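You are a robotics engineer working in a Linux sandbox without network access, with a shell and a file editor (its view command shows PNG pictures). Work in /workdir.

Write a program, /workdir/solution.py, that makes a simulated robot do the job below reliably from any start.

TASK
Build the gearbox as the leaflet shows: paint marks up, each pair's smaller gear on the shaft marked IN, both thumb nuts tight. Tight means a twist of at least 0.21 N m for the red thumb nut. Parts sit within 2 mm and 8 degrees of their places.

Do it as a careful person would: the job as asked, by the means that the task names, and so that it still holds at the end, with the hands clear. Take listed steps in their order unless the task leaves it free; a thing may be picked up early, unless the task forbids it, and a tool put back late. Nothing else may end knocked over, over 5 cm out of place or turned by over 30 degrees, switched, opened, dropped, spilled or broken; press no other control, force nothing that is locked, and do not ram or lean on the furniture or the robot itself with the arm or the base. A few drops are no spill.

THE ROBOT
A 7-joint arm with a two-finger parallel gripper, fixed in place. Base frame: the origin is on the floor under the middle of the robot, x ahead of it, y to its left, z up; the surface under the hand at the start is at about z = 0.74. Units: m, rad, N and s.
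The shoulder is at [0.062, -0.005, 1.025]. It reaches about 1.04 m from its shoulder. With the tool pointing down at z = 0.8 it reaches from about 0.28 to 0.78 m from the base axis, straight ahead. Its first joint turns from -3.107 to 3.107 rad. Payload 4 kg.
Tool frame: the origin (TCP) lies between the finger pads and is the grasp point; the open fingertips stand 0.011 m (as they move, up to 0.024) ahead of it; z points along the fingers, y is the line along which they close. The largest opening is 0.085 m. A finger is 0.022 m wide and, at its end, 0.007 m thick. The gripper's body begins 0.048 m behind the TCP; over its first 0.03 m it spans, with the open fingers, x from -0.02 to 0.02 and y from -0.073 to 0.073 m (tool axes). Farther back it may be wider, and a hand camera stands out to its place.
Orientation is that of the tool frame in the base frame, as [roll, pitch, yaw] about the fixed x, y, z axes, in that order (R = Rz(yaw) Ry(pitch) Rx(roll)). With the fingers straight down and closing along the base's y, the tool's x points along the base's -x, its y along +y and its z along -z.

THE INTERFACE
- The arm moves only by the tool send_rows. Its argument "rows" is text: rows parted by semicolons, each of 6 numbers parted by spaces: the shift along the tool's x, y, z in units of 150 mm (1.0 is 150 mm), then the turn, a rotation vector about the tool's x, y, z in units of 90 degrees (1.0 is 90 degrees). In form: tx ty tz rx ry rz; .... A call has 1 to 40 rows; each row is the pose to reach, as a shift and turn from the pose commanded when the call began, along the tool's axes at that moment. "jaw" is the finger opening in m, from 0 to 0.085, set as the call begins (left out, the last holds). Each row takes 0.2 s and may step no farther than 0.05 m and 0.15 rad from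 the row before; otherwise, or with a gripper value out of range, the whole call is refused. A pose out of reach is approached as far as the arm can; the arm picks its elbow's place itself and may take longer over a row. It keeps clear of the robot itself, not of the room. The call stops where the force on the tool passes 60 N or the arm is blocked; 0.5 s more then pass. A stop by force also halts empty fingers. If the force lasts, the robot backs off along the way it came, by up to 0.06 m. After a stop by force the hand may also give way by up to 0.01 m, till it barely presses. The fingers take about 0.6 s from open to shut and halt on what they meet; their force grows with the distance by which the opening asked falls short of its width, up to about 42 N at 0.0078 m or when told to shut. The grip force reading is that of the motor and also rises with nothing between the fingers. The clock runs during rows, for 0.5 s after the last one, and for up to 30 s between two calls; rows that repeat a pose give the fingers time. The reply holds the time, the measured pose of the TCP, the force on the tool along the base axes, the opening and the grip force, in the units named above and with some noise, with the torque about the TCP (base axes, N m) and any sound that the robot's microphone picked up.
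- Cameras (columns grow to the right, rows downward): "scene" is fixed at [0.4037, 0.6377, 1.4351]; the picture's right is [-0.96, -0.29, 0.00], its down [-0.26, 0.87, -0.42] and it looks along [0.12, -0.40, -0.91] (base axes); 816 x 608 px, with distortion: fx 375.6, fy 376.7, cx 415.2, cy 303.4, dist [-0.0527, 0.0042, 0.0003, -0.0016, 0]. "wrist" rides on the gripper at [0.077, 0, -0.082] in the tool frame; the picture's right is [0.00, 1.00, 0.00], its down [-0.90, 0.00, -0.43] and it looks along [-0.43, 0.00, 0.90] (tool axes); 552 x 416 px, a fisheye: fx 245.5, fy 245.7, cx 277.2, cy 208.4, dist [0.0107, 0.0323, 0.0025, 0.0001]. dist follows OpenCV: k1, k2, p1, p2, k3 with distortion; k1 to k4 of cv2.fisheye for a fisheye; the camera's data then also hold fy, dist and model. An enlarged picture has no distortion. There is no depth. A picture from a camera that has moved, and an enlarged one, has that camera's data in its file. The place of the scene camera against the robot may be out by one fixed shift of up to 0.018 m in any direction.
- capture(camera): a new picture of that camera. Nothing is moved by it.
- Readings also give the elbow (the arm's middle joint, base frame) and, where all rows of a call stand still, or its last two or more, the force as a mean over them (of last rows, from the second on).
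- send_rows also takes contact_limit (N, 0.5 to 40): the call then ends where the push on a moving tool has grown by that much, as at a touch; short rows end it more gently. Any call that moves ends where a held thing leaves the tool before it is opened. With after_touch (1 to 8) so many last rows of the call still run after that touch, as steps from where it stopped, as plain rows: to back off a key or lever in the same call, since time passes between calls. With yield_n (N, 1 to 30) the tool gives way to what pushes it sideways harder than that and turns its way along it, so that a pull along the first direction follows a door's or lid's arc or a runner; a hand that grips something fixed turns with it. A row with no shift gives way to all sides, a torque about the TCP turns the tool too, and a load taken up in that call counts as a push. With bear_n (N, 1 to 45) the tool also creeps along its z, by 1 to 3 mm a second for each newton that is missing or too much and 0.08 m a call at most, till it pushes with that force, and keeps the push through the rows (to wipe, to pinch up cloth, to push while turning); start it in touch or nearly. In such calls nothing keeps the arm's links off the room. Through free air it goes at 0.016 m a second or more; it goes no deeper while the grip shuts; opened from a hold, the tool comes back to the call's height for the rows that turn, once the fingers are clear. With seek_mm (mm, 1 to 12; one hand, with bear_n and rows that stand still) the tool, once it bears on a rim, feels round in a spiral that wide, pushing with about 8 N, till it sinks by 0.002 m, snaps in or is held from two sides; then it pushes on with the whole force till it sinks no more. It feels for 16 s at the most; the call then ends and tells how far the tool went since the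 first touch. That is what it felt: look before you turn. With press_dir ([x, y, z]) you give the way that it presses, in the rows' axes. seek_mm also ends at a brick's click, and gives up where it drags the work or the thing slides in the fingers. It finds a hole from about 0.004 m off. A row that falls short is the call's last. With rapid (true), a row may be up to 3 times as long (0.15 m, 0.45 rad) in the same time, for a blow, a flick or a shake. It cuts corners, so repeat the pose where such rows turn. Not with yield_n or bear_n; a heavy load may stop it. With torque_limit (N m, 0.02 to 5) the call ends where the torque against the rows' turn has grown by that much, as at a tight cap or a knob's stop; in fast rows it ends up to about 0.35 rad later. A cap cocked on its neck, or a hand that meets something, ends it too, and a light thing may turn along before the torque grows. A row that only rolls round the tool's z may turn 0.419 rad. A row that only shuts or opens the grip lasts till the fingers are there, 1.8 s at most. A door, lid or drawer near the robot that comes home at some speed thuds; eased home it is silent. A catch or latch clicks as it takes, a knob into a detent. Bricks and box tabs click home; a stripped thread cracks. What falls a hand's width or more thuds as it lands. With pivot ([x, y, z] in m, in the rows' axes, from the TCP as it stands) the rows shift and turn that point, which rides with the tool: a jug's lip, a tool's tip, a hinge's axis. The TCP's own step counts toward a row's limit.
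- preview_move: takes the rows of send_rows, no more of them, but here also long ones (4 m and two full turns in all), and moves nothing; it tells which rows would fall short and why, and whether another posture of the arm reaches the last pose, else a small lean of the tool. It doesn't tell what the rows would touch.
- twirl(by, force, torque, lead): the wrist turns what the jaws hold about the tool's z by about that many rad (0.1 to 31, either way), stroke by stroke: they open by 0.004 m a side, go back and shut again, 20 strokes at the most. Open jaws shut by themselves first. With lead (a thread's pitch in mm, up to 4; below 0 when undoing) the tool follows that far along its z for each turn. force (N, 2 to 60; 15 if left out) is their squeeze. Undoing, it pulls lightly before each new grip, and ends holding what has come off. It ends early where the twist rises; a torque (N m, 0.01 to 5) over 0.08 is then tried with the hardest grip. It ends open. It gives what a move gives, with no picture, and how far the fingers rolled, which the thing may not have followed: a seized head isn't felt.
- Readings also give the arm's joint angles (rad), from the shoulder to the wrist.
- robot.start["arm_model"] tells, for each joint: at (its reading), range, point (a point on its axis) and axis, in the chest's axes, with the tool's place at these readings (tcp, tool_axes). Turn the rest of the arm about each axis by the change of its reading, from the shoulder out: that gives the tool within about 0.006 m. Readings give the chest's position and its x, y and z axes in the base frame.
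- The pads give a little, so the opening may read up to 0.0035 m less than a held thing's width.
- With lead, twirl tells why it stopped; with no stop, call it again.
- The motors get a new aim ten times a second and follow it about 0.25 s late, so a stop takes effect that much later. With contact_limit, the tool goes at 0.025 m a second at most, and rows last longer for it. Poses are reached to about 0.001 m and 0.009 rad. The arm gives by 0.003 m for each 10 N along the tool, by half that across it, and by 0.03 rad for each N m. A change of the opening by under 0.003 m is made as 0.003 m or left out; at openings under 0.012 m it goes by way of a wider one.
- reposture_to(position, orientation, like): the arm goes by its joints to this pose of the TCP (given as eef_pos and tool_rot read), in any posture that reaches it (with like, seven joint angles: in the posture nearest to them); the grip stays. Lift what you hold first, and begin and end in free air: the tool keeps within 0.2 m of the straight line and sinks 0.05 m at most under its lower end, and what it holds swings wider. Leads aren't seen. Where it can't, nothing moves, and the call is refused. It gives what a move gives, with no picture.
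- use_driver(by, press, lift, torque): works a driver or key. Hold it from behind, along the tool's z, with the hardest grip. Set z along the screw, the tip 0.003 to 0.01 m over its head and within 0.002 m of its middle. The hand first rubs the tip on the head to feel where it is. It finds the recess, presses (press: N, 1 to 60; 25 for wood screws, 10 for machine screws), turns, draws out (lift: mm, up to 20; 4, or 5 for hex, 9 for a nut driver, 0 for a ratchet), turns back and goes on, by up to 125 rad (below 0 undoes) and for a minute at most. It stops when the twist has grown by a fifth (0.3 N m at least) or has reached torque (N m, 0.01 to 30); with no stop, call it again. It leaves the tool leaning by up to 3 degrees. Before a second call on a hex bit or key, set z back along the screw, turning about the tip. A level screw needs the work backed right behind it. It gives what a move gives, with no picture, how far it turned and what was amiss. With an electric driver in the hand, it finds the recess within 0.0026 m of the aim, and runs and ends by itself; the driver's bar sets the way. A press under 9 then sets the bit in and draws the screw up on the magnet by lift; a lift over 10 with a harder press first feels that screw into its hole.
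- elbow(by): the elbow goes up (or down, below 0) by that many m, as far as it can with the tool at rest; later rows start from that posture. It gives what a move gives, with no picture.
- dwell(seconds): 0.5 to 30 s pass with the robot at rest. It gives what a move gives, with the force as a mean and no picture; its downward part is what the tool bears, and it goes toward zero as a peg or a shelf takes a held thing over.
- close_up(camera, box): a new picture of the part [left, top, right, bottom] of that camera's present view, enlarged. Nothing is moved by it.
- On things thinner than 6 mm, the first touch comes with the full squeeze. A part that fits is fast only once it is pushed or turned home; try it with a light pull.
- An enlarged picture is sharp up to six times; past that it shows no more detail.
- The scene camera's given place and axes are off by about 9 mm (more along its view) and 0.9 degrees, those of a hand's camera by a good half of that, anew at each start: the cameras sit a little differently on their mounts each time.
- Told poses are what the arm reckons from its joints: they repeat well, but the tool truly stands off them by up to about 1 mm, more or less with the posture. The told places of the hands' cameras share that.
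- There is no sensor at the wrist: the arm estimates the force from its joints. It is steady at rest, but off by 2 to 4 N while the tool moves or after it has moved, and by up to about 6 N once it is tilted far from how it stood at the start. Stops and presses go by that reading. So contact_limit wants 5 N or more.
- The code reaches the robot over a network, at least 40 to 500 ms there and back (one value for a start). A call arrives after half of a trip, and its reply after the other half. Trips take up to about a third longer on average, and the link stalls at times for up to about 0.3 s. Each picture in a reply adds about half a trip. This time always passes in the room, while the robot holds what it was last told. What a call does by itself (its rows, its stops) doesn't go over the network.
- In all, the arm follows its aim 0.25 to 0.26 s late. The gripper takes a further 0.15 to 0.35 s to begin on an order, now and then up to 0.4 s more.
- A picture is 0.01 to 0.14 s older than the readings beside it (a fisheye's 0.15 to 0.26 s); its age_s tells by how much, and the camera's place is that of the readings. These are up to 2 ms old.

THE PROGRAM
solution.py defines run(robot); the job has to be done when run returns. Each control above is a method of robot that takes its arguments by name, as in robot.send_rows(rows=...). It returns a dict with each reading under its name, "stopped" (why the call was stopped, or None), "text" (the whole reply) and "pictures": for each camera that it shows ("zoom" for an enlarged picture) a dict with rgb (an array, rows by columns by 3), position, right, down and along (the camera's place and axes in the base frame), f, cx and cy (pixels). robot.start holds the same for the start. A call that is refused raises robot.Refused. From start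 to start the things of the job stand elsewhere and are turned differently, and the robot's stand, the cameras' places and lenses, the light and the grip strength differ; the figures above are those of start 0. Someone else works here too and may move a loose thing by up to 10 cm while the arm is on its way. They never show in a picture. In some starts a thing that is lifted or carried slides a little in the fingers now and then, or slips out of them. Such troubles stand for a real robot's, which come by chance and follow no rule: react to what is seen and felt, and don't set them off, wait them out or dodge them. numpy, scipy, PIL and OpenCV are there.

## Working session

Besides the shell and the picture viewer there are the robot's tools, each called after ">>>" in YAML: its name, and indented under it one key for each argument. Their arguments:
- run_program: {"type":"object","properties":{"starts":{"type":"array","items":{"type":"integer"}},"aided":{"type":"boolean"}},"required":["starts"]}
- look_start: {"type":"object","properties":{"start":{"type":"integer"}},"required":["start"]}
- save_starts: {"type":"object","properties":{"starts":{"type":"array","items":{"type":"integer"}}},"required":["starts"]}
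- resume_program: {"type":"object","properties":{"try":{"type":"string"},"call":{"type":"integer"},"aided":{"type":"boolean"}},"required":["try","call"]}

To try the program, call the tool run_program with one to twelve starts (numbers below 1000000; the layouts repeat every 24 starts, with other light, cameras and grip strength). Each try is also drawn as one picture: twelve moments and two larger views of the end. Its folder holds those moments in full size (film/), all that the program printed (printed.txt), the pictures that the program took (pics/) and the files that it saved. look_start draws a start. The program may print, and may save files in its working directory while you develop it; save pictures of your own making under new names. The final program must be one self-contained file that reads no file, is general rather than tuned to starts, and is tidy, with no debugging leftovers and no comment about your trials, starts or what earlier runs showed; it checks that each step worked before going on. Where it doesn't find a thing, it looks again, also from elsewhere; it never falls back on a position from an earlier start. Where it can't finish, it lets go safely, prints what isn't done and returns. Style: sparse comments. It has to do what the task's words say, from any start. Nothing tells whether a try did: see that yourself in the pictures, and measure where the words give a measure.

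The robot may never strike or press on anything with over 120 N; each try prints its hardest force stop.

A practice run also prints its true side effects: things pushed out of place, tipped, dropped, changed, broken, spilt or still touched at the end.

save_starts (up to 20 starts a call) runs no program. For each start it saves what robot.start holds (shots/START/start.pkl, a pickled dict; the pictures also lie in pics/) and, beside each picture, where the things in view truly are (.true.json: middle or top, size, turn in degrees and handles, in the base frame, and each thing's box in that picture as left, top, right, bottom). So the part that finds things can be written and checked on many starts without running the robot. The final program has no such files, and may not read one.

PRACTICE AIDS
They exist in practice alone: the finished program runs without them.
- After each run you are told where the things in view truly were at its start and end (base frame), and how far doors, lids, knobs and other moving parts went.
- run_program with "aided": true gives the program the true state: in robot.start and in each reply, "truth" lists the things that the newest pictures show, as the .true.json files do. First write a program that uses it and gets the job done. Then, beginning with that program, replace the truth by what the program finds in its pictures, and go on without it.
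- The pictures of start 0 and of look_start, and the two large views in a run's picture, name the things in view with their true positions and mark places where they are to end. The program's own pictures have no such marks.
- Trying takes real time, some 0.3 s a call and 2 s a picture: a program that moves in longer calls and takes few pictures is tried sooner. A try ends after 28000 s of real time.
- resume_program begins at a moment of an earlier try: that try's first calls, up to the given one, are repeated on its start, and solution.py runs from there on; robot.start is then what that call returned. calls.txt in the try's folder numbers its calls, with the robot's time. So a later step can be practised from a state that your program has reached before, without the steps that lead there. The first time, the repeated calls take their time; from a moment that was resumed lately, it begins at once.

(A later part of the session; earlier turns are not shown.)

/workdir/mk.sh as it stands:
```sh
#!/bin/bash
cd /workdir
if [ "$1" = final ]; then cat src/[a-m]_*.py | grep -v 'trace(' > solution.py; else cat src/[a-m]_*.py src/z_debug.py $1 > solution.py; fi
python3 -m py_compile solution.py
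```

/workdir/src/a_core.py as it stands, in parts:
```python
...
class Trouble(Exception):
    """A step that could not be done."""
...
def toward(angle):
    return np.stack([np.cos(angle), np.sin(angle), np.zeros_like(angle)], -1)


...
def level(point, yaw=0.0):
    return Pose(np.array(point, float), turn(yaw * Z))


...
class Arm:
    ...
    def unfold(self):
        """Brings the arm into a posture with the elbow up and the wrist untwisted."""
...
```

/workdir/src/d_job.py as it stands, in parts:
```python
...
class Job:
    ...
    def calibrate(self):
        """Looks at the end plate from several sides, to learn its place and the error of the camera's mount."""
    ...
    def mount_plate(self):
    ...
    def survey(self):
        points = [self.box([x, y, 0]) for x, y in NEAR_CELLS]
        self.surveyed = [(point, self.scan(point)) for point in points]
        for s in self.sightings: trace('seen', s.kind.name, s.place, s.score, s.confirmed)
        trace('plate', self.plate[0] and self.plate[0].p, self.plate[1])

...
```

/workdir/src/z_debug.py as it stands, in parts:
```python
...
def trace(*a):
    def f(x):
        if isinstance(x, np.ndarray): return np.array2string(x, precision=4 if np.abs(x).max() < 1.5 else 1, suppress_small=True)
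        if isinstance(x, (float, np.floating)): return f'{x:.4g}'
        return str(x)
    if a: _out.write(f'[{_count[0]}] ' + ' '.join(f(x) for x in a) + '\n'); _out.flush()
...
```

```bash
cd /workdir && cat src/a_core.py
```

```text
"""Builds the gearbox: bushes, five gear pairs, spacers, bearing plate, bearings, thumb nuts."""
import math
from contextlib import suppress
from dataclasses import dataclass, field
from itertools import combinations, product

import cv2
import numpy as np
from scipy.ndimage import maximum_filter, uniform_filter1d
from scipy.optimize import least_squares
from scipy.spatial.transform import Rotation

MM = 0.001
X, Y, Z = np.eye(3)
TABLE = 0.74
SAFE = 0.925
SHOULDER = np.array([0.06, 0.0, 1.025])
WRIST_TO_TCP = 0.31
NEAREST_WRIST, ARM_SPAN = 0.29, 0.715
PALM = np.array([[x, 0, z] for x, z in ((-20, -48), (20, -48), (-38, -78), (38, -78))]) * MM
CAMERA_AT = np.array([0.077, 0.0, -0.0821])
CAMERA_AXES = np.array([[0, -0.9028, -0.43], [1, 0, 0], [0, -0.43, 0.9028]])


class Trouble(Exception):
    """A step that could not be done."""


# ---------------------------------------------------------------- geometry

def turn(vector):
    return Rotation.from_rotvec(vector).as_matrix()


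def turn_of(matrix):
    return Rotation.from_matrix(matrix).as_rotvec()


def wrap(angle):
    return (angle + math.pi) % math.tau - math.pi


def toward(angle):
    return np.stack([np.cos(angle), np.sin(angle), np.zeros_like(angle)], -1)


def at_height(point, z):
    return np.array([point[0], point[1], z])


def apart(a, b):
    return math.hypot(a[0] - b[0], a[1] - b[1])


def azimuth(point):
    return math.atan2(point[1] - SHOULDER[1], point[0] - SHOULDER[0])


def pointing_down(heading):
    """Tool axes with the fingers down and the camera's side toward the heading."""
    return turn(heading * Z) @ np.diag([1.0, -1.0, -1.0])


def tip_length(opening):
    """How far the fingertips stand ahead of the TCP."""
    return np.interp(opening, [0.02, 0.04, 0.06, 0.085], [0.0242, 0.0225, 0.0187, 0.011])


def distance_to_hand(points, opening):
    """From the nearest of these points in the tool's frame; all but the fingertips are given some room."""
    jaw, tip = opening / 2 / MM, tip_length(opening) / MM
    blocks = np.array([[-11, 11, jaw, jaw + 7, -5, tip], [-17, 17, 0, jaw + 18, -25, -5], [-24, 24, 0, jaw + 40, -48, -25],
                       [-26, 26, 0, 78, -78, -48], [-48, 48, 0, 56, -310, -78], [0, 110, 0, 36, -130, -56]]) * MM
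    points = np.c_[points[:, 0], np.abs(points[:, 1]), points[:, 2]][:, None]
    return np.linalg.norm(points - np.clip(points, blocks[:, ::2], blocks[:, 1::2]), axis=2).min()


def stretch(point, axes):
    return np.linalg.norm(point - WRIST_TO_TCP * axes[:, 2] - SHOULDER)


@dataclass(eq=False)
class Pose:
    p: np.ndarray
    R: np.ndarray

    def __call__(self, local):
        return self.p + np.asarray(local) @ self.R.T

    def __matmul__(self, other):
        return Pose(self(other.p), self.R @ other.R)

    def local(self, point):
        return (point - self.p) @ self.R

    def inverse(self):
        return Pose(-self.p @ self.R, self.R.T)

    def nudged(self, change):
        return Pose(self(change[:3]), self.R @ turn(change[3:6]))

    def moved(self, shift):
        return Pose(self.p + shift, self.R)

    def at(self, z):
        return Pose(at_height(self.p, z), self.R)

    @property
    def yaw(self):
        return math.atan2(self.R[1, 0], self.R[0, 0])

    @property
    def tilt(self):
        return math.acos(min(1.0, abs(self.R[2, 2])))


def level(point, yaw=0.0):
    return Pose(np.array(point, float), turn(yaw * Z))


def plane_grid(pose, half_x, half_y, step):
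    x, y = np.meshgrid(np.arange(-round(half_x / step), round(half_x / step) + 1) * step,
                       np.arange(-round(half_y / step), round(half_y / step) + 1) * step)
    return pose(np.stack([x, y, 0 * x], -1))


# ---------------------------------------------------------------- pictures

def fisheye_pixels(lens, q):
    r = np.hypot(q[..., 0], q[..., 1])
    angle = np.arctan2(r, q[..., 2])
    scale = angle * np.polyval([*lens['dist'][::-1], 1], angle * angle) / np.maximum(r, 1e-12)
    return np.stack([lens['cx'] + lens['f'] * scale * q[..., 0], lens['cy'] + lens['fy'] * scale * q[..., 1]], -1)


class View:
    """A picture of the hand camera, with the error of its mount taken out."""

    def __init__(self, picture, mount):
        self.lens = picture
        self.image = np.asarray(picture['rgb'], np.float32)
        axes = np.array([picture['right'], picture['down'], picture['along']]).T
        self.told = Pose(np.array(picture['position'], float), turn(turn_of(axes)))
        self.tool = self.told @ Pose(CAMERA_AT, turn(turn_of(CAMERA_AXES))).inverse()
        self.eye = self.told.nudged(mount)

    def pixels(self, points):
        q = self.eye.local(points)
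        if self.lens.get('model') == 'fisheye':
            return fisheye_pixels(self.lens, q)
        return q[..., :2] / np.maximum(q[..., 2:], MM) * self.lens['f'] + [self.lens['cx'], self.lens['cy']]

    def colours(self, points):
        uv = self.pixels(points).astype(np.float32)
        return cv2.remap(self.image, uv[..., 0], uv[..., 1], cv2.INTER_LINEAR, borderMode=cv2.BORDER_REPLICATE)

    def shows(self, points, border=4):
        uv = self.pixels(points)
        return ((uv > border) & (uv < np.array(self.image.shape[1::-1]) - 1 - border)).all(-1)


def tones(colours):
    """Colours on a scale on which an edge counts about the same in light and in shade."""
    return np.sqrt(colours + 10)


def circle(radius, z=0.0, x=0.0, count=48):
    """Outline points as rows of place, normal and tangent."""
    normal = toward(np.arange(count) * math.tau / count)
    return np.stack([[x, 0, z] + radius * normal, normal, np.cross(Z, normal)], 1)


def segment(a, b, normal, count):
    along = np.subtract(b, a) / math.dist(a, b)
    return np.stack([np.linspace(a, b, count), np.tile(normal, (count, 1)), np.tile(along, (count, 1))], 1)


def rectangle(half_x, half_y, corner, counts, centre=(0, 0, 0)):
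    sides = []
    for s in (-1, 1):
        sides.append(segment(centre + s * half_y * Y - (half_x - corner) * X,
                             centre + s * half_y * Y + (half_x - corner) * X, s * Y, counts[0]))
        sides.append(segment(centre + s * half_x * X - (half_y - corner) * Y,
                             centre + s * half_x * X + (half_y - corner) * Y, s * X, counts[1]))
    return np.concatenate(sides)


def flanks(x, radius, low, high, eye, count):
    """The two side lines of an upright rod as seen from the eye."""
    bearing = math.atan2(eye[1], eye[0] - x)
    spread = math.acos(min(1.0, radius / math.hypot(eye[0] - x, eye[1])))
    return np.concatenate([segment(x * X + radius * n + low * Z, x * X + radius * n + high * Z, n, count)
                           for n in toward(np.array([bearing - spread, bearing + spread]))])


class Edges:
    """The picture's edges that lie within reach of an outline."""

    def __init__(self, view, pose, outline, reach):
        steps = np.linspace(-reach, reach, 21)
        place, normal, tangent = outline.transpose(1, 0, 2)
        across = tones(view.colours(pose(place[:, None] + normal[:, None] * steps[:, None])))
        across = cv2.GaussianBlur(across, (5, 1), 0.8)
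        slope = np.linalg.norm(across[:, 2:] - across[:, :-2], axis=2)
        peak = np.clip(slope.argmax(1), 1, slope.shape[1] - 2)
        a, b, c = (slope[np.arange(len(peak)), peak + k] for k in (-1, 0, 1))
        shift = np.clip(0.5 * (a - c) / np.minimum(a - 2 * b + c, -1e-6), -1, 1)
        edge = pose(place + normal * ((peak + 1 + shift) * reach / 10 - reach)[:, None])
        good = (b >= a) & (b >= c) & (b > 0.15) & view.shows(edge)
        along = view.pixels(edge + 0.1 * MM * tangent @ pose.R.T) - view.pixels(edge)
        along /= np.maximum(np.linalg.norm(along, axis=1, keepdims=True), 1e-9)
        self.view, self.size = view, len(outline)
        self.place, self.uv = place[good], view.pixels(edge)[good]
        self.normal = along[good, ::-1] * [1, -1]

    def misfit(self, pose):
        return ((self.view.pixels(pose(self.place)) - self.uv) * self.normal).sum(1)

    def share(self, pose, tolerance=1.0):
        return np.count_nonzero(np.abs(self.misfit(pose)) < tolerance) / self.size


def contrast(view, places, normals, tangents, gap):
    """How plainly edges run along outlines; the arrays have the shape (outlines, points, 3)."""
    across, along = (np.linalg.norm(tones(view.colours(places + gap * way)) - tones(view.colours(places - gap * way)),
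                                    axis=-1) for way in (normals, tangents))
    return ((across ** 2 - along ** 2) / (across ** 2 + along ** 2 + 0.5) * view.shows(places)).mean(-1)


def clearest(views, poses, outline, gap, doubts=0.0):
    """The pose, out of those given, in which the outline lies best on edges, and its contrast."""
    axes = np.array([pose.R.T for pose in poses])
    places = np.array([pose.p for pose in poses])[:, None] + outline[:, 0] @ axes
    scores = np.mean([contrast(view, places, outline[:, 1] @ axes, outline[:, 2] @ axes, gap) for view in views], 0)
    best = (scores - doubts).argmax()
    return poses[best], scores[best]


def shifted(pose, half, step):
    return [Pose(place, pose.R) for place in plane_grid(pose, half, half, step).reshape(-1, 3)]


def edge_map(view, ground):
    """Between 0 and 1 for each point of a grid of half millimetres: how plain an edge lies there."""
    image = cv2.GaussianBlur(tones(view.colours(ground)), (0, 0), 1.2)
    return np.tanh(np.hypot(cv2.Sobel(image, -1, 1, 0), cv2.Sobel(image, -1, 0, 1)).max(2) / 4) ** 2


def slid(view, point, z):
    """The point moved along its line of sight to the height z."""
    return view.eye.p + (point - view.eye.p) * (z - view.eye.p[2]) / (point[2] - view.eye.p[2])


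def solve(misfit, count):
    return least_squares(misfit, np.zeros(count), loss='cauchy', f_scale=0.7, x_scale=MM, max_nfev=15).x


def fit(views, pose, outline, reaches, slack):
    """Fits an outline to pictures. Slack is the give of the pose along and about its own axes."""
    slack = np.array(slack, float)
    free = np.eye(6)[slack > 0]
    for reach in reaches:
        found = [Edges(view, pose, outline(view, pose) if callable(outline) else outline, reach) for view in views]

        def misfit(change):
            moved = pose.nudged(change @ free)
            return np.concatenate([e.misfit(moved) for e in found] + [change / slack[slack > 0]])

        pose = pose.nudged(solve(misfit, len(free)) @ free)
    return pose, found


def share_of(found, pose, tolerance=1.0):
    return np.mean([edges.share(pose, tolerance) for edges in found])


# ---------------------------------------------------------------- the arm

def reachable(pose):
    """The pose, leant outward as far as the arm needs to reach it."""
    hinge = np.cross(toward(azimuth(pose.p)), Z)
    for angle in np.arange(0, 1.2, 0.01):
        axes = turn(angle * hinge) @ pose.R
        if stretch(pose.p, axes) <= ARM_SPAN:
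            break
    return Pose(pose.p, axes)


def swing_and_lean(pose):
    """How far the hand is turned from facing outward, and the turn that leans it."""
    hinge = np.cross(-Z, pose.R[:, 2])
    lean = hinge * pose.tilt / max(np.linalg.norm(hinge), 1e-9)
    return wrap(Pose(pose.p, turn(-lean) @ pose.R).yaw - azimuth(pose.p)), lean


def straight(start, goal, step):
    spin = turn_of(start.R.T @ goal.R)
    count = max(1, math.ceil(max(math.dist(goal.p, start.p) / step, np.linalg.norm(spin) / 0.141)))
    return [Pose(start.p + (goal.p - start.p) * t, start.R @ turn(spin * t)) for t in np.arange(1, count + 1) / count]


def sweep(start, goal, by=(), step=0.035):
    """Poses on the way by these points; the hand turns as its last joint allows and leans where reach needs it."""
    swing, lean = zip(swing_and_lean(start), swing_and_lean(goal))
    corners = np.array([start.p, *by, goal.p])
    gone = np.r_[0, np.cumsum(np.linalg.norm(np.diff(corners, axis=0), axis=1))]
    for count in range(max(1, math.ceil(gone[-1] / step)), 400):
        poses = [start]
        for t in np.arange(1, count) / count:
            p = np.array([np.interp(t * gone[-1], gone, values) for values in corners.T])
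            heading = azimuth(p) + swing[0] + (swing[1] - swing[0]) * t
            poses.append(reachable(Pose(p, turn(lean[0] + (lean[1] - lean[0]) * t) @ pointing_down(heading))))
        poses.append(goal)
        if all(np.linalg.norm(a.R - b.R) < 0.14 * math.sqrt(2) for a, b in zip(poses, poses[1:])):
            break
    return poses[1:]


def vantage(point, height, aside, back):
    """The tool's pose with the camera over the point, but so far to the left and toward the robot."""
    out = toward(azimuth(point))
    axes = pointing_down(azimuth(point)) @ turn((0.2 + math.atan2(back, height)) * Y)
    place = at_height(point, TABLE + height) - axes @ CAMERA_AT + aside * np.cross(Z, out) - back * out
    while stretch(place, axes) > ARM_SPAN:
        place = place - 0.01 * out
        axes = axes @ turn(0.03 * Y)
    return Pose(place, axes)


class Arm:
    def __init__(self, robot):
        self.robot = robot
        self.lens = robot.start['pictures']['wrist']
        self.mount = np.zeros(6)
        self.read(robot.start)
        self.aim = self.pose

    def read(self, reply):
        self.reply = reply
        self.pose = Pose(np.array(reply['eef_pos'], float), Rotation.from_euler('xyz', reply['tool_rot']).as_matrix())
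        self.opening = reply['opening']
        self.force = np.array(reply['contact_force'], float)
        return reply

    def special(self, name, **options):
        reply = self.read(getattr(self.robot, name)(**options))
        self.aim = self.pose
        return reply

    def send(self, poses, **options):
        """Runs through the poses; tells whether it got to the end."""
        for first in range(0, len(poses), 40):
            batch = poses[first:first + 40]
            rows = [np.r_[self.aim.local(q.p) / 0.15, turn_of(self.aim.R.T @ q.R) / (math.pi / 2)] for q in batch]
            text = '; '.join(' '.join(f'{value:.5f}' for value in row) for row in rows)
            self.read(self.robot.send_rows(rows=text, **options))
            error = np.r_[batch[-1].local(self.pose.p), turn_of(batch[-1].R.T @ self.pose.R)]
            if self.reply['stopped'] or np.linalg.norm(error[:3]) > 6 * MM:
                self.aim = self.pose
                return False
            # The commanded pose is not told, so its estimate is drawn toward the measured one.
            self.aim = batch[-1].nudged(0.3 * error)
        return True

    def line(self, goal, step=0.03, **options):
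        return self.send(straight(self.aim, goal, step), **options)

    def rise(self, height, **options):
        """Goes straight up to that height, leaning as far as reach needs it."""
        return self.aim.p[2] > height - MM or self.send(sweep(self.aim, reachable(self.aim.at(height))), **options)

    def unfold(self):
        """Brings the arm into a posture with the elbow up and the wrist untwisted."""
        self.rise(1.06)
        bearing = azimuth(self.aim.p)
        place = at_height(SHOULDER + 0.47 * toward(bearing), 1.06)
        for higher in (0, 0.07):
            self.send(sweep(self.aim, Pose(place + higher * Z, pointing_down(bearing))))
            with suppress(self.robot.Refused):
                if higher:
                    self.special('elbow', by=0.3)
                self.special('reposture_to', position=list(place), orientation=[math.pi, 0, bearing],
                             like=[bearing, 0.37, 0, 1.4, 0, 1.35, 0])
                return

    def over(self, goal, height=SAFE, **options):
        """Goes to the goal by way of a height at which the hand is clear of everything."""
        twisted = abs(self.reply['joint angles'][2]) > 1.0
        for _ in range(2):
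            if twisted:
                trace('UNFOLD', self.reply['joint angles'])
                self.unfold()
                height = max(height, SAFE)
            corners = [self.aim] + [reachable(pose.at(max(height, pose.p[2]))) for pose in (self.aim, goal)] + [goal]
            done = self.send([pose for a, b in zip(corners, corners[1:]) for pose in sweep(a, b)] + [goal], **options)
            twisted = math.dist(self.pose.p, goal.p) > 0.02 and not self.reply['stopped']
            if not twisted:
                break
        return done

    def wait(self, rows=1, **options):
        return self.send([self.aim] * rows, **options)

    def holds(self, width):
        return -4 * MM < self.opening - width < 1.3 * MM

    def lower(self, tool):
        """Takes the open fingers down round a thing; tells whether nothing was in their way."""
        self.line(tool.moved(0.018 * Z))
        self.line(tool, 4 * MM, contact_limit=8)
        trace(' down', (self.pose.p - tool.p) / MM, self.reply['stopped'] and 'stop', self.force)
        return self.pose.p[2] < tool.p[2] + 2.2 * MM

    def roll(self, angle):
        count = max(1, math.ceil(abs(angle) / 0.14))
        return self.send([self.aim.nudged([0, 0, 0, 0, 0, angle * (k + 1) / count]) for k in range(count)])

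    def zoom(self, points, margin=0.0):
        """An enlarged picture that holds the points and the margin round them."""
        eye = (self.pose @ Pose(CAMERA_AT, CAMERA_AXES)).nudged(self.mount)
        around = np.atleast_2d(points)[:, None] + margin * np.r_[eye.R.T[:2], -eye.R.T[:2]]
        uv = fisheye_pixels(self.lens, eye.local(around.reshape(-1, 3)))
        size = np.array(self.lens['rgb'].shape[1::-1])
        half = np.clip(np.ptp(uv, axis=0).max() / 2, 46, 175)
        middle = np.clip((uv.min(0) + uv.max(0)) / 2, half, size - half)
        box = [int(value) for value in (*(middle - half), *(middle + half))]
        return View(self.robot.close_up(camera='wrist', box=box)['pictures']['zoom'], self.mount)

    def look_down(self, point, height, radius, aside=0.0, back=0.0, **options):
        """A picture of the table round the point, from about that height over it."""
        pose = vantage(point, height, aside, back)
        self.over(pose, max(SAFE, pose.p[2]), **options)
        return self.zoom(point, radius)
```

```bash
cd /workdir && cat src/b_gearbox.py src/c_rings.py src/c_strays.py
```

```text
# ---------------------------------------------------------------- the end plate
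# Its frame: origin in the middle of the dark base's top, x from IN to OUT, the numbered squares at -y.

BASE_TOP = 12 * MM
SHAFT_X, SHAFT_TOP = 19.8 * MM, 120 * MM
PILLAR_X, PILLAR_TOP, STUD_TOP = 82 * MM, 94 * MM, 119 * MM
FLOOR, PLATE_TOP, BEARING_TOP = 11.5 * MM, 105.5 * MM, 110.5 * MM
SQUARES = np.array([[x, -51, 0] for x in (-40, -20, 0, 20, 40)]) * MM
BASE_OUTLINE = np.concatenate([rectangle(109.4 * MM, 59.4 * MM, 6 * MM, (24, 14))]
                              + [rectangle(8 * MM, 6 * MM, 1.5 * MM, (5, 4), square) for square in SQUARES])
BOX_CORNERS = np.array([[x, y, z] for x in (-1, 1) for y, z in ((-60, 0), (60, 0), (0, 120))]) * [0.1, MM, MM]


def rod_top(x):
    return SHAFT_TOP if abs(x) < 0.05 else STUD_TOP


def rod_outline(view, box, x):
    """The top and sides of the shaft or stud at x."""
    eye = box.local(view.eye.p)
    if abs(x) < 0.05:
        return np.concatenate([circle(4.5 * MM, SHAFT_TOP, x, 36), flanks(x, 6 * MM, 0.095, 0.116, eye, 10)])
    return np.concatenate([circle(3 * MM, STUD_TOP, x, 24), flanks(x, 4 * MM, 0.107, 0.117, eye, 8)])


def end_plate_outline(view, box):
    return np.concatenate([BASE_OUTLINE] + [rod_outline(view, box, x) for x in (-PILLAR_X, -SHAFT_X, SHAFT_X, PILLAR_X)])


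def find_squares(view, centre, half):
    """The end plate's pose from its row of red, yellow, green and blue squares, and how clear they are."""
    grid = plane_grid(level(at_height(centre, TABLE + BASE_TOP)), half, half, MM)
    r, g, b = cv2.blur(view.colours(grid), (5, 5)).transpose(2, 0, 1)
    brightest = np.maximum(np.maximum(r, g), b) + 25
    strengths = [r - np.maximum(g, b), np.minimum(r, g) - b - np.abs(r - g), g - np.maximum(r, b), b - np.maximum(r, g)]
    maps = []
    for strength in strengths:
        mask = np.clip(strength / brightest / 0.2, 0, 1) * view.shows(grid).astype(np.float32)
        maps.append(cv2.blur(mask, (11, 11)) - cv2.blur(mask, (35, 35)))
    best = (0.0, None)
    for yaw in np.radians(np.arange(0, 360, 2)):
        total = 0
        for colour, square in zip(maps, SQUARES):
            shift = np.c_[np.eye(2), -toward(yaw)[:2] * square[0] / MM]
            total = total + cv2.warpAffine(colour, shift, colour.shape[::-1])
        cell = np.unravel_index(total.argmax(), total.shape)
        if total[cell] > best[0]:
            best = (total[cell], level(grid[cell] - turn(yaw * Z) @ SQUARES[2], yaw))
    return best[1], best[0] / 4


def fit_end_plate(view, guess):
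    """The end plate's edges in this picture, or None."""
    box, _ = find_squares(view, guess(SQUARES[2]), 0.075)
    if box is None:
        return None
    shifts = plane_grid(level(0 * Z), 3 * MM, 3 * MM, 1.5 * MM).reshape(-1, 3)
    poses = [level(slid(view, box(SQUARES[2]) + shift, box.p[2] + rise) - turn(yaw * Z) @ SQUARES[2], yaw)
             for rise in np.arange(-30, 31, 2.5) * MM for shift in shifts
             for yaw in box.yaw + np.radians(np.arange(-4, 5))]
    box, _ = clearest([view], poses, BASE_OUTLINE[::2], MM)
    slack = (0.01, 0.01, 0.01, 0.02, 0.02, 0.02)
    box, _ = fit([view], box, BASE_OUTLINE, (2.5 * MM, 2 * MM, 1.5 * MM), slack)
    box, found = fit([view], box, end_plate_outline, (1.5 * MM, 1.2 * MM, MM), slack)
    return found[0] if found[0].share(box) > 0.55 else None


def solve_mount(fits, guess):
    """The camera mount's error and the end plate's pose that agree with the edges of all pictures."""
    start = level(guess.p, guess.yaw)

    def misfit(x):
        box = start.nudged(x[6:])
        for edges in fits:
            edges.view.eye = edges.view.told.nudged(x[:6])
        priors = [x[:3] / 0.01, x[3:6] / 0.02, x[9:11] / 0.001, [(box.p[2] - TABLE - BASE_TOP) / 0.0002]]
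        return np.concatenate([edges.misfit(box) for edges in fits] + priors)

    x = least_squares(misfit, np.zeros(12), x_scale=MM, loss='soft_l1').x
    x = least_squares(misfit, x, x_scale=MM, loss='cauchy').x
    return x[:6], start.nudged(x[6:]), np.median(np.abs(misfit(x)))



# ---------------------------------------------------------------- ring-shaped parts
# A part's frame has its origin in the middle of its top face. Circles are edges as radius and height in mm, on the top
# or on the underside; face is the band that shows the paint; a boss has a radius and a height, below 0 if underneath.

@dataclass(eq=False)
class Kind:
    name: str
    radius: float
    height: float
    circles: tuple
    face: tuple
    paint: str = ''
    teeth: int = 0
    under: tuple = ()
    boss: tuple = (0, 0)

    @property
    def hull(self):
        return np.concatenate([circle(self.radius, z, count=8)[:, 0] for z in (0, -self.height - 2 * MM)])

    def outline(self, count=48):
        return np.concatenate([circle(r * MM, z * MM, count=count) for r, z in self.circles])


def gear(name, paint, teeth):
    discs = [(radius, -3) for radius in (14.4, 0.9 * teeth - 3.3) if 11 < radius and (radius != 14.4 or teeth > 22)]
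    return Kind(name, 0.9 * (teeth + 2) * MM, 12 * MM, ((7.3, 0), (10, -0.2), *discs), (8, 9.2), paint, teeth,
                under=((7.1, 0), (0.9 * teeth - 3.2, 0)), boss=(10 * MM, 3 * MM))


BUSH = Kind('bronze bush', 10 * MM, 9 * MM, ((6.2, -1), (9.95, -1)), (7, 9), 'yellow')
SPACER = Kind('black spacer', 9.5 * MM, 12 * MM, ((7.05, 0), (8.8, 0)), (7, 9.2))
BEARING = Kind('ball bearing', 14 * MM, 12 * MM, ((8.15, 0), (11.75, 0)), (9, 11))
NUT = Kind('thumb nut', 14 * MM, 14 * MM, ((5.25, 0), (12.35, 0)), (6.2, 11.2), 'red',
           under=((5.25, 0), (7.6, -0.3), (12.35, -4)), boss=(8 * MM, -4 * MM))
WHITE = gear('white gear', 'white', 22)
PAIRS = [(gear(f'small {paint} gear', paint, teeth), gear(f'large {paint} gear', paint, 44 - teeth))
         for paint, teeth in (('red', 14), ('yellow', 16), ('green', 18), ('blue', 20))] + [(WHITE, WHITE)]
GEARS = list(dict.fromkeys(kind for pair in PAIRS for kind in pair))
HUES = {'red': 0, 'yellow': 48, 'green': 135, 'blue': 220}


def ring_centres(view, centre, half, radii=(5, 14.5)):
    """Places in the centre's plane round which the picture's edges run in circles, the clearest first."""
    grid = plane_grid(level(centre), half, half, MM / 2)
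    image = cv2.GaussianBlur(tones(view.colours(grid)), (0, 0), 0.8)
    field = ((cv2.Sobel(image, -1, 1, 0) + 1j * cv2.Sobel(image, -1, 0, 1)) ** 2).sum(2)
    field = field / (np.abs(field) + 12) * view.shows(grid)
    y, x = np.mgrid[-30:31, -30:31] / 2
    r = np.hypot(x, y)
    kernel = ((r > radii[0]) & (r < radii[1])) * np.exp(-2j * np.arctan2(y, x)) / np.maximum(r, 1)
    kernel /= np.abs(kernel).sum()
    score = cv2.filter2D(field.real, -1, kernel.real) - cv2.filter2D(field.imag, -1, kernel.imag)
    peaks = (score == maximum_filter(score, 31)) & (score > 0.25)
    return grid[peaks][np.argsort(-score[peaks])]


def band(view, pose, low, high, z=0.0, count=48):
    """The colours on circles between two radii given in mm."""
    around = toward(np.arange(count) * math.tau / count)
    return view.colours(pose((np.linspace(low, high, 3)[:, None, None] * around + z * Z) * MM))


def typical(colours):
    return np.median(colours.reshape(-1, 3), axis=0)


def paint_of(colour):
    hue, saturation, value = cv2.cvtColor(np.float32([[colour]]), cv2.COLOR_RGB2HSV)[0, 0]
    if saturation * value < 30 or saturation < 0.27:
        return 'white'
    return min(HUES, key=lambda paint: abs(wrap(math.radians(hue - HUES[paint]))))


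def roughness(view, pose, kind):
    """How plainly teeth stand all round the gear's pitch circle."""
    pitch = 0.9 * kind.teeth
    ring = tones(band(view, pose, pitch - 1.2, pitch + 1.2, -5, 8 * kind.teeth)).mean(2)
    wave = (ring - ring.mean(1, keepdims=True)) * np.exp(1j * np.arange(ring.shape[1]) * math.tau / 8)
    per_tooth = np.abs(uniform_filter1d(wave, 16, mode='wrap')).max(0)
    return np.percentile(per_tooth, 35) / np.median(ring)


def looks_like(view, pose, kind):
    """Whether the colours round this pose are those of the kind."""
    face = np.median(band(view, pose, *kind.face), axis=0)
    colour = typical(face)
    if kind is BUSH:
        r, g, b = face.T
        return np.mean((r > b + 5) & (r < 1.6 * g) & (r > 0.9 * g) | (np.minimum(r, g) > 165)) > 0.7 and colour[0] > 60
    if np.mean(np.abs(tones(face) - tones(colour)).max(1) < 2.5) < 0.75:
        return False
    if kind.teeth:
        return paint_of(colour) == kind.paint and roughness(view, pose, kind) > 0.018
    if kind is NUT:
        r, g, b = np.r_[band(view, pose, 5.8, 6.4), band(view, pose, 10.8, 11.6)].T
        return np.mean(r > 1.3 * np.maximum(g, b)) > 0.9
    around = typical(band(view, pose, 1.2 * kind.radius / MM + 2, 1.2 * kind.radius / MM + 5))
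    lighter = np.r_[around, typical(band(view, pose, 12.4, 13.4))] if kind is BEARING else around
    if np.ptp(colour) > 0.45 * colour.max() + 5 or colour.max() > 0.82 * lighter.max():
        return False
    beside = np.median(band(view, pose, 11, 12.5), axis=0)
    return kind is BEARING or np.mean(np.abs(tones(beside) - tones(around)).max(1) < 2) > 0.45


def identify(view, centre):
    """The kind of part that stands at this place, its pose and how plain its edges are; or None."""
    if not view.shows(centre + circle(30 * MM, -5 * MM)[:, 0]).all():
        return None
    found = []
    for kind in GEARS + [NUT, BUSH, SPACER, BEARING]:
        top = level(slid(view, centre, centre[2] + kind.height - 12 * MM))
        if kind.teeth and paint_of(typical(band(view, top, *kind.face))) != kind.paint:
            continue
        pose, score = clearest([view], shifted(top, 2 * MM, MM / 2), kind.outline(24), 0.6 * MM)
        if score > 0.4 and looks_like(view, pose, kind):
            rank = 1 + roughness(view, pose, kind) if kind.teeth else 2 * score if kind is NUT else score
            found.append((rank, (kind, pose, score)))
    return max(found, key=lambda item: item[0])[1] if found else None


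def fit_loose(views, kind, top):
    """The pose of a loose part from pictures of which the first showed its top at that place."""
    poses = [pose for rise in np.arange(-6, 12, 0.5) * MM
             for pose in shifted(level(slid(views[0], top, TABLE + kind.height + rise)), MM / 2, MM / 2)]
    pose, _ = clearest(views, poses, kind.outline(32), 0.5 * MM)
    pose, found = fit(views, pose, kind.outline(), (0.7 * MM, 0.5 * MM), (0.01, 0.01, 0.01, 0.01, 0.01, 0))
    return pose, min(edges.share(pose, 2.0) for edges in found)


def fit_held(view, kind, guess):
    """The pose of a part between the fingers, where it may have slid or tipped."""
    pose, outline = guess, kind.outline(32)
    for step, count, tips in ((0.8 * MM, 10, 3), (0.4 * MM, 3, 1)):
        shifts = np.arange(-count, count + 1) * step
        poses = [pose.nudged([x, 0, z, 0, 0.1 * tip, 0]) for x in shifts for z in shifts[::2] for tip in range(-tips, tips + 1)]
        doubts = [20 * math.dist(p.p, guess.p) + 0.3 * math.dist(p.R[:, 2], guess.R[:, 2]) for p in poses]
        pose, _ = clearest([view], poses, outline, 0.8 * step, np.array(doubts))
    pose, found = fit([view], pose, kind.outline(), (0.8 * MM, 0.5 * MM), (0.01, 0.01, 0.01, 0.01, 0.1, 0))
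    # One picture tells distance and a slight tip poorly, so these count only as far as the part has plainly moved.
    sight = (pose.p - view.eye.p) / math.dist(pose.p, view.eye.p)
    along = (pose.p - guess.p) @ sight
    trust = np.interp(math.dist(pose.p - along * sight, guess.p), [1.5 * MM, 3.5 * MM], [0.25, 0.8])
    tipped = math.dist(pose.R[:, 2], guess.R[:, 2]) > 0.1
    return Pose(pose.p - (1 - trust) * along * sight, pose.R if tipped else guess.R), share_of(found, pose, 2.0)


def ring_grasp(kind, top, heading, lean):
    """The tool's pose with the fingers beside the part and their lowest corner just over its foot."""
    axes = pointing_down(heading) @ turn(lean * Y)
    corner = top + ((3 if kind is NUT else 1.8) * MM - kind.height) * Z - np.interp(lean, [0, 0.5, 1.1], [11, 3, -3]) * MM * toward(heading)
    return Pose(corner - axes @ [-0.011, 0, tip_length(2 * kind.radius)], axes)


def clutter(view, kind, top):
    """A grid round the part, and how plainly something else stands at each of its points."""
    ground = plane_grid(level(top - 2 * MM * Z), 0.055, 0.055, MM / 2)
    return ground, edge_map(view, ground) * (np.linalg.norm(ground - top, axis=2) > kind.radius + 3 * MM)


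def fingertips_on(point, axes):
    """The tool's pose with the lowest place of the shut fingertips on the point."""
    lowest = -np.clip(axes[2, :2] / 0.15, -1, 1) * [0.011, 0.007]
    return Pose(point - axes @ [*lowest, tip_length(0)], axes)


# ---------------------------------------------------------------- the bearing plate
# Its frame: origin in the middle of its top face, x along it.

PLATE_HALF = np.array([98, 22]) * MM
PLATE_THICK, PLATE_SPAN, SQUARELY_HELD = 12 * MM, 45 * MM, 44.5 * MM
SEAT_RADIUS, STUD_HOLE = 14.1 * MM, 4.5 * MM
PLATE_HOLES = np.concatenate([circle(SEAT_RADIUS, x=s * SHAFT_X, count=40) for s in (-1, 1)]
                             + [circle(STUD_HOLE, x=s * PILLAR_X, count=20) for s in (-1, 1)])
PLATE_HULL = np.array([[x, y, -14] for x in np.linspace(-98, 98, 7) for y in (-22, 22)]) * MM
PLATE_OUTLINE = np.concatenate([PLATE_HOLES, rectangle(*PLATE_HALF, 4 * MM, (30, 8))])


def find_plate(view, centre, half):
    """The bearing plate's rough pose from its two seats, and how plain it is."""
    seats = ring_centres(view, centre, half, (12.9, 15.3))[:30]
    pairs = [(a, b) for a, b in combinations(seats, 2) if abs(apart(a, b) - 2 * SHAFT_X) < 4 * MM]
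    poses = [pose for a, b in pairs for more in (-0.03, -0.015, 0, 0.015, 0.03)
             for pose in shifted(level((a + b) / 2, math.atan2(*(b - a)[1::-1]) + more), MM, MM)]
    return clearest([view], poses, PLATE_OUTLINE, MM) if poses else (None, 0.0)


def fit_lying_plate(views, guess):
    """The pose of the plate, which may lean on something, and the share of its outline that is seen."""
    poses = [level(slid(views[-1], guess.p, z), guess.yaw) for z in TABLE + np.arange(10, 40) * MM]
    flat, _ = clearest(views, poses, PLATE_HOLES[:80], MM)
    fits = [fit(views, flat.nudged([0, 0, 0, roll, 0, 0]), PLATE_OUTLINE, (4 * MM, 3 * MM, 2 * MM, MM), (0.02,) * 3 + (0.3,) * 3)
            for roll in (-0.5, -0.25, 0, 0.25, 0.5)]
    return max(((plate, share_of(found, plate)) for plate, found in fits), key=lambda item: item[1])


def plate_grasp(plate, along, lean, roll):
    """The tool's pose with the fingers beside the plate, as low as the table allows, and how far both overlap it."""
    rolled = plate.nudged([along - 0.011 * math.cos(lean), 0, -PLATE_THICK / 2, roll, 0, 0])
    axes, depth = rolled.R @ pointing_down(0) @ turn(lean * Y), (4 + 6 * abs(roll)) * MM
    depth = min(depth, rolled.p[2] - 0.03 * abs(axes[2, 1]) - TABLE - MM)
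    overlap = depth + PLATE_THICK / 2 - PLATE_HALF[1] * abs(roll)
    return Pose(rolled(-depth * Z) - axes @ [-0.011, 0, tip_length(PLATE_SPAN)], axes), overlap


# ---------------------------------------------------------------- parts that have fallen, in any pose
# Such a pose is a row of the part's middle and of the unit vector out of its top face.

def arc(radius, z, first, last):
    return circle(radius, z, count=32)[np.r_[first:last + 1]]


def running(outline, ways):
    """The outline's points with edges that run these ways."""
    return np.stack([outline[:, 0], outline[:, 1], np.broadcast_to(ways, outline[:, 0].shape)], 1)


def silhouette(kind, side, facing):
    """The outline round the part's middle as seen from +x and +z, and its points' weights for each cosine of the view.

    Side 1 has the top face toward +z, side -1 the underside."""
    half, facing = kind.height / 2, np.reshape(facing, (-1, 1))
    radius, step = 0.9 * kind.teeth * MM or kind.radius, side * kind.boss[1]
    near, far = half - max(step, 0), -half - min(step, 0)
    face = [circle(r * MM, half + z * MM, count=24) for r, z in (kind.under if side < 0 and kind.under else kind.circles)]
    ends = [segment([0, s * kind.radius, 0.7 * far], [0, s * kind.radius, 0.7 * near], s * Y, 4) for s in (-1, 1)]
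    rim = [arc(radius, near, 9, 23), arc(radius, far, -7, 7)]
    groups = [(face, 0.1 + facing ** 2)]
    if kind.under:
        groups += [([running(arc(radius, (near + far) / 2, -6, 6), Z)] + ends, 0.6 - 0.55 * facing ** 2),
                   (rim + [arc(kind.boss[0], math.copysign(half, step), -5, 5)], (1 - facing) ** 3)]
    if kind.teeth:
        teeth = circle(radius - MM, near - MM, count=37)
        groups.append(([running(teeth, teeth[:, 1])], 0.4 * facing ** 2))
    else:
        groups.append((rim + ends, 1.1 - facing ** 2))
    groups = [(np.concatenate(lines), weight) for lines, weight in groups]
    weights = np.hstack([np.tile(weight / len(points), len(points)) for points, weight in groups])
    return np.concatenate([points for points, _ in groups]), weights / weights.sum(1, keepdims=True)


def edge_field(image, blur):
    """The way of the edges at each pixel, as a vector of twice their angle that is long where they are plain."""
    image = cv2.GaussianBlur(tones(image), (0, 0), blur)
    field = ((cv2.Sobel(image, -1, 1, 0) + 1j * cv2.Sobel(image, -1, 0, 1)) ** 2).sum(2)
    field /= np.abs(field) + 10 / blur
    return np.dstack([field.real, field.imag])


def doubled(along):
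    """What edge_field holds on a plain edge that runs along these vectors."""
    way = -(along[..., 0] + 1j * along[..., 1]) ** 2
    way /= np.abs(way) + 1e-12
    return np.stack([way.real, way.imag], -1)


def unit(vectors):
    return vectors / np.maximum(np.linalg.norm(vectors, axis=-1, keepdims=True), 1e-9)


def agreement(view, field, kind, poses):
    """For each pose, how well the part's outline lies on the picture's edges."""
    sight = unit(view.eye.p - poses[:, :3])
    sides = np.where((sight * poses[:, 3:]).sum(1) > 0, 1, -1)
    z = poses[:, 3:] * sides[:, None]
    y = unit(np.cross(z, sight))
    axes, scores = np.stack([np.cross(y, z), y, z], 1), np.zeros(len(poses))
    for side in set(sides):
        these = sides == side
        outline, weights = silhouette(kind, side, (sight * z).sum(1)[these])
        places = poses[these, None, :3] + outline[:, 0] @ axes[these]
        uv = view.pixels(places)
        ways = doubled(view.pixels(places + 0.1 * MM * outline[:, 2] @ axes[these]) - uv)
        hits = (cv2.remap(field, uv.astype(np.float32), None, cv2.INTER_LINEAR) * ways).sum(2)
        scores[these] = (hits * weights).sum(1)
    return scores


def proposals(view, kind, centre):
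    """Poses that fit this one picture, each at a number of heights."""
    step, reach = (kind.radius + 8 * MM) / 32, 30
    grid = plane_grid(level(centre), kind.radius + 0.03, kind.radius + 0.03, step)
    field = edge_field(view.colours(grid), 1.0)
    near = np.linalg.norm(grid - centre, axis=2) < 0.022
    to_sight = turn(np.cross(Z, unit(view.eye.p - centre)))
    found = []
    for tilt in np.linspace(0, math.pi / 2, 10):
        count = max(1, round(36 * math.sin(tilt)))
        outlines = {side: silhouette(kind, side, math.cos(tilt)) for side in ((1, -1) if kind.under else (1,))}
        for spin, (side, (outline, weights)) in product(np.arange(count) * math.tau / count, outlines.items()):
            axes = turn(spin * Z) @ turn(-tilt * Y)
            column, row = np.round((outline[:, 0] @ axes.T)[:, :2] / step).astype(int).T + reach
            kernel = np.zeros((2 * reach + 1, 2 * reach + 1, 2))
            np.add.at(kernel, (row, column), doubled(outline[:, 2] @ axes.T) * weights.T)
            score = sum(cv2.filter2D(field[..., k], -1, kernel[..., k]) for k in (0, 1))[near]
            found.append((score.max(), grid[near][score.argmax()], side * to_sight @ axes[:, 2]))
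    return [[*slid(view, place, z), *normal] for _, place, normal in sorted(found, key=lambda item: -item[0])[:150]
            for z in TABLE + np.arange(4, 48, 2) * MM]


def polish(views, fields, kind, poses, spread):
    """The best of the poses, bettered by ever smaller random changes, and its score."""
    random = np.random.default_rng(0)
    for shrink in 0.75 ** np.arange(6):
        scores = np.mean([agreement(view, field, kind, poses) for view, field in zip(views, fields)], 0)
        best = np.argsort(-scores)[:10]
        winner = scores[best[0]], poses[best[0]]
        changes = random.normal(size=(200, 6)) * np.repeat([spread * shrink, 2 * spread * shrink / kind.radius], 3)
        poses = np.r_[poses[best], poses[np.resize(best, 200)] + changes]
        poses[:, 3:] = unit(poses[:, 3:])
    return winner


def fit_fallen(views, kind, centre):
    """The score and pose of such a part near the centre, however it lies."""
    coarse, fine = ([edge_field(view.image, blur * view.lens['f'] / math.dist(view.eye.p, centre)) for view in views]
                    for blur in (0.6 * MM, 0.35 * MM))
    poses = np.concatenate([proposals(view, kind, centre) for view in views])
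    found = []
    for low, high in ((-1, -0.5), (-0.5, 0.5), (0.5, 1)):
        these = poses[(poses[:, 5] >= low) & (poses[:, 5] <= high) & (np.hypot(*(poses[:, :2] - centre[:2]).T) < 0.018)]
        if len(these):
            _, pose = polish(views, coarse, kind, these, kind.radius / 12)
            flipped = np.r_[pose[:3] - kind.boss[1] * pose[3:], -pose[3:]]
            found += [polish(views, fine, kind, np.array([start]), kind.radius / 15) for start in (pose, flipped)]
    # The plain side has fewer edges, and these fit the side with the boss as well.
    return max(found, key=lambda item: item[0] + 0.04 * item[1][5] * np.sign(kind.boss[1]), default=(0.0, None))


def newcomers(view, before, centre, kind, vacated):
    """Where the picture has edges that an earlier one from the same place has not, as density and place, the densest first."""
    ground = plane_grid(level(at_height(centre, TABLE + 0.018)), 0.16, 0.16, MM / 2)
    old = cv2.dilate(edge_map(before, ground), np.ones((5, 5)))
    for place, radius in vacated:
        old[np.linalg.norm(ground - slid(before, place, ground[0, 0, 2]), axis=2) < radius + 6 * MM] = 0
    fresh = np.clip(edge_map(view, ground) - old, 0, 1) * view.shows(ground) * before.shows(ground)
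    density = cv2.GaussianBlur(fresh, (0, 0), 1.3 * kind.radius / MM)
    peaks = (density == maximum_filter(density, 61)) & (density > 0.06)
    trace(' fresh', np.sort(density[peaks])[::-1] if peaks.any() else density.max())
    return sorted(zip(density[peaks], ground[peaks]), key=lambda peak: -peak[0])


def part_pose(kind, pose):
    """The part's own frame from the row of its middle and its way up."""
    up = pose[3:]
    y = unit(np.cross(up, X if abs(up[0]) < 0.9 else Y))
    return Pose(pose[:3] + kind.height / 2 * up, np.c_[np.cross(y, up), y, up])
```

```bash
cd /workdir && cat src/t_x.py src/z_debug.py ev.sh ed.py; ls runs | tail -20
```

```text
_carry = Job.carry
_n = [0]
_rng = np.random.default_rng()
def carry(self, goal, load, width, then=()):
    return _carry(self, goal, load, width, then)
def fake(self):
    self.box = level(self.box.p + _rng.uniform(0.03, 0.08) * toward(_rng.uniform(0, 7)), self.box.yaw + _rng.uniform(-0.3, 0.3))
    trace('DROP fake move', self.box.p, self.box.yaw)
_thread, _fit = Job.thread, Job.fit_plate
def thread(self, *a):
    _n[0] += 1
    if _n[0] in (1, 4, 9, 15, 18): fake(self)
    return _thread(self, *a)
def fit_plate(self, *a):
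    fake(self)
    return _fit(self, *a)
Job.thread, Job.fit_plate = thread, fit_plate


_out = open('out.txt', 'w')
_count = [0]
def trace(*a):
    def f(x):
        if isinstance(x, np.ndarray): return np.array2string(x, precision=4 if np.abs(x).max() < 1.5 else 1, suppress_small=True)
        if isinstance(x, (float, np.floating)): return f'{x:.4g}'
        return str(x)
    if a: _out.write(f'[{_count[0]}] ' + ' '.join(f(x) for x in a) + '\n'); _out.flush()
class _Proxy:
    def __init__(self, robot):
        self._r = robot
        self.start = robot.start
        if 'wrist' not in robot.start.get('pictures', {}) or 'eef_pos' not in robot.start:
            self.start = dict(robot.dwell(seconds=0.5)); self.start['pictures'] = robot.capture(camera='wrist')['pictures']; _count[0] += 2
    def __getattr__(self, n):
        v = getattr(self._r, n)
        if n in ('start', 'Refused'): return v
        def call(**k):
            r = v(**k); _count[0] += 1
            if r.get('stopped') and not k.get('contact_limit'): trace('STOP', n, r['stopped'])
            q = r.get('joint angles')
            if q and (r['elbow'][2] < 0.95 or abs(q[2]) > 1.3 or abs(q[6]) > 3.0): trace('POSTURE', q, r['elbow'][2])
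            t = r.get('text', '')
            for line in t.split('\n'):
                if 'sound' in line.lower() or 'heard' in line.lower(): trace('SOUND', line)
            return r
        return call
_run = run
def run(robot):
    _run(_Proxy(robot))
    trace('END')
#!/bin/bash
for d in runs/$1*; do echo "== $d"; grep -E "STOP|PULL|pulled|LOST|AGAIN|SHOVE|SETTLE|ASIDE|TROUBLE|DONE|NOT SEEN|not there|SOUND|box again|STRAY|UNFOLD|POSTURE|HELD|FALLEN|TRUTH|DROP|set down|fallen grasp|shoved|fresh" $d/out.txt | grep -v twirl | sed 's/; the commanded pose.*//' | cut -c1-170; done
def sub(f,a,b,cnt=1):
    s=open(f).read(); assert s.count(a)>=1,(f,a); open(f,'w').write(s.replace(a,b) if cnt==0 else s.replace(a,b,cnt))
def between(f,a,b,new):
    s=open(f).read(); i=s.index(a); j=s.index(b,i) if b else len(s); open(f,'w').write(s[:i]+new+s[j:])
A='src/a_core.py'; B='src/b_gearbox.py'; C='src/c_rings.py'; D='src/d_job.py'
036_start50
036_start51
037_start38
037_start46
037_start49
037_start50
037_start52
037_start53
038_start54
038_start55
038_start56
038_start57
038_start58
038_start59
038_start60
038_start61
039_start63
039_start65
040_start58
040_start59
```

```bash
cd /workdir && cat > src/t_x.py <<'EOF'


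_n = [0]
_rng = np.random.default_rng()
def fake(self):
    self.box = level(self.box.p + _rng.uniform(0.03, 0.08) * toward(_rng.uniform(0, 7)), self.box.yaw + _rng.uniform(-0.3, 0.3))
    trace('DROP fake move', self.box.p, self.box.yaw)
_fit = Job.fit_plate
def fit_plate(self, *a, **k):
    _n[0] += 1
    if _n[0] == 1: fake(self)
    return _fit(self, *a, **k)
Job.fit_plate = fit_plate
def _jrun(self):
    self.arm.unfold()
    if not (self.calibrate() or self.calibrate()):
        raise Trouble('the end plate could not be measured')
    self.survey()
    self.built = 0.0925
    self.mount_plate()
    trace('DONE')
Job.run = _jrun
EOF
./mk.sh src/t_x.py; sed -n 415,430p runs/040_start59/calls.txt | cut -c1-200; tail -30 runs/040_start59/out.txt | cut -c1-200; sed -n 500,525p src/d_job.py
```

```text
415 904.9 s close_up
416 908.9 s send_rows
417 911.5 s send_rows
418 916.1 s send_rows
419 917.5 s send_rows
420 920.6 s send_rows
421 921.0 s close_up
422 923.8 s send_rows
423 924.2 s close_up
424 929.0 s send_rows
425 929.4 s close_up
426 930.9 s send_rows
427 933.0 s send_rows
428 936.7 s send_rows
429 937.1 s close_up
430 939.9 s send_rows
[415] plate [0.8709 0.1281 0.7611] [ 0.1607  0.0558 -0.0045] 128.8 0.888 0.9694
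[415]  touching 0.8494
[417] PULL plate [-0.1978 -0.3228 -0.5458] 0.6
[418]  pulled [-46.8 -37.3   0.9] [0.3 0.6 0.6]
[423] plate [0.8735 0.1294 0.7526] [-0.004  -0.0002 -0.    ] 146.2 0.7841 1
[423] plate grasp 2.01 0 0.55 0
[425]  refit [0.8735 0.1296 0.7524] 0.7857
[427]  down [0.2 0.3 9.4] stop [-2.4  1.   1.2]
[431] plate [0.8735 0.1295 0.7521] [-0.0076 -0.0007 -0.    ] 146.2 0.9596 1
[431] plate grasp 2.524 -0.02 0.45 0
[433]  refit [0.8735 0.1292 0.7523] 0.7602
[435]  down [-0.1  0.1  9.4] stop [-3.7 -1.1  2.2]
[439] plate [0.8738 0.1294 0.7522] [-0.0087  0.0003  0.    ] 146.2 0.9706 0.9974
[439] plate grasp 2.65 0.02 0.6 0
[441]  refit [0.8737 0.1296 0.7523] 0.7602
[443]  down [0.3 0.6 9.8] stop [-2.4  0.7  1.2]
[447] plate [0.8737 0.1293 0.7526] [ 0.0048  0.001  -0.    ] -33.78 0.9673 0.9974
[447] plate grasp 3.059 -0.04 0.4 0
[449]  refit [0.8736 0.1295 0.7524] 0.7704
[451]  down [ 0.2 -0.   9.2] stop [-1.5 -0.4  2. ]
[455] plate [0.8738 0.1293 0.7527] [-0.0095 -0.0009 -0.    ] 146.3 0.9674 0.9974
[455] plate grasp 3.358 0.04 0.65 0
[457]  refit [0.8736 0.1297 0.7526] 0.7143
[459]  down [-0.  -0.3  9.2] stop [-2.5 -0.2  1. ]
[463] plate [0.8738 0.1294 0.7526] [-0.0139 -0.0006 -0.    ] 146.2 0.9661 0.9745
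[463] plate grasp 4.886 0 0.5 0
[465]  refit [0.8737 0.1297 0.7527] 0.7857
[467]  down [-0.2  0.6  9.3] stop [-2.   0.8  2.1]
[467] TROUBLE the bearing plate could not be taken up
[468] END
            trace(' seat', kind.name, (self.box.local(pose.p) - [x, 0, seat]) / MM, score, colour)
            if score > 0.48 and (paint_of(colour) == kind.paint if kind.paint else colour.max() < 58):
                return self.box.local(pose.p)[2] - seat
        return None

    def put_on(self, kind, x, seat, clearance, force=14):
        """Fetches a part and leaves it on the rod at x; gives how far its top stands over the seat."""
        arm, width = self.arm, 2 * kind.radius
        self.watch()
        for _ in range(12):
            grip = self.pick(kind)
            if not grip:
                trace('AGAIN', kind.name)
                continue
            threaded, excess = self.thread(kind, grip, x, seat + clearance, force), None
            if not threaded and arm.opening > width - 8.5 * MM:
                trace('STILL HELD', kind.name, arm.pose.p, arm.opening)
                self.set_down(kind, grip)
            place = arm.pose.p
            if not threaded:
                trace('LOST', kind.name, place, self.box.local(place) / MM, arm.opening)
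                arm.rise(SAFE, jaw=width + 10 * MM)
            if apart(place, self.rod(x, 0)) < 0.05:
                excess = self.excess(kind, x, seat)
            if threaded and excess is None:
                self.find_box_again()
```

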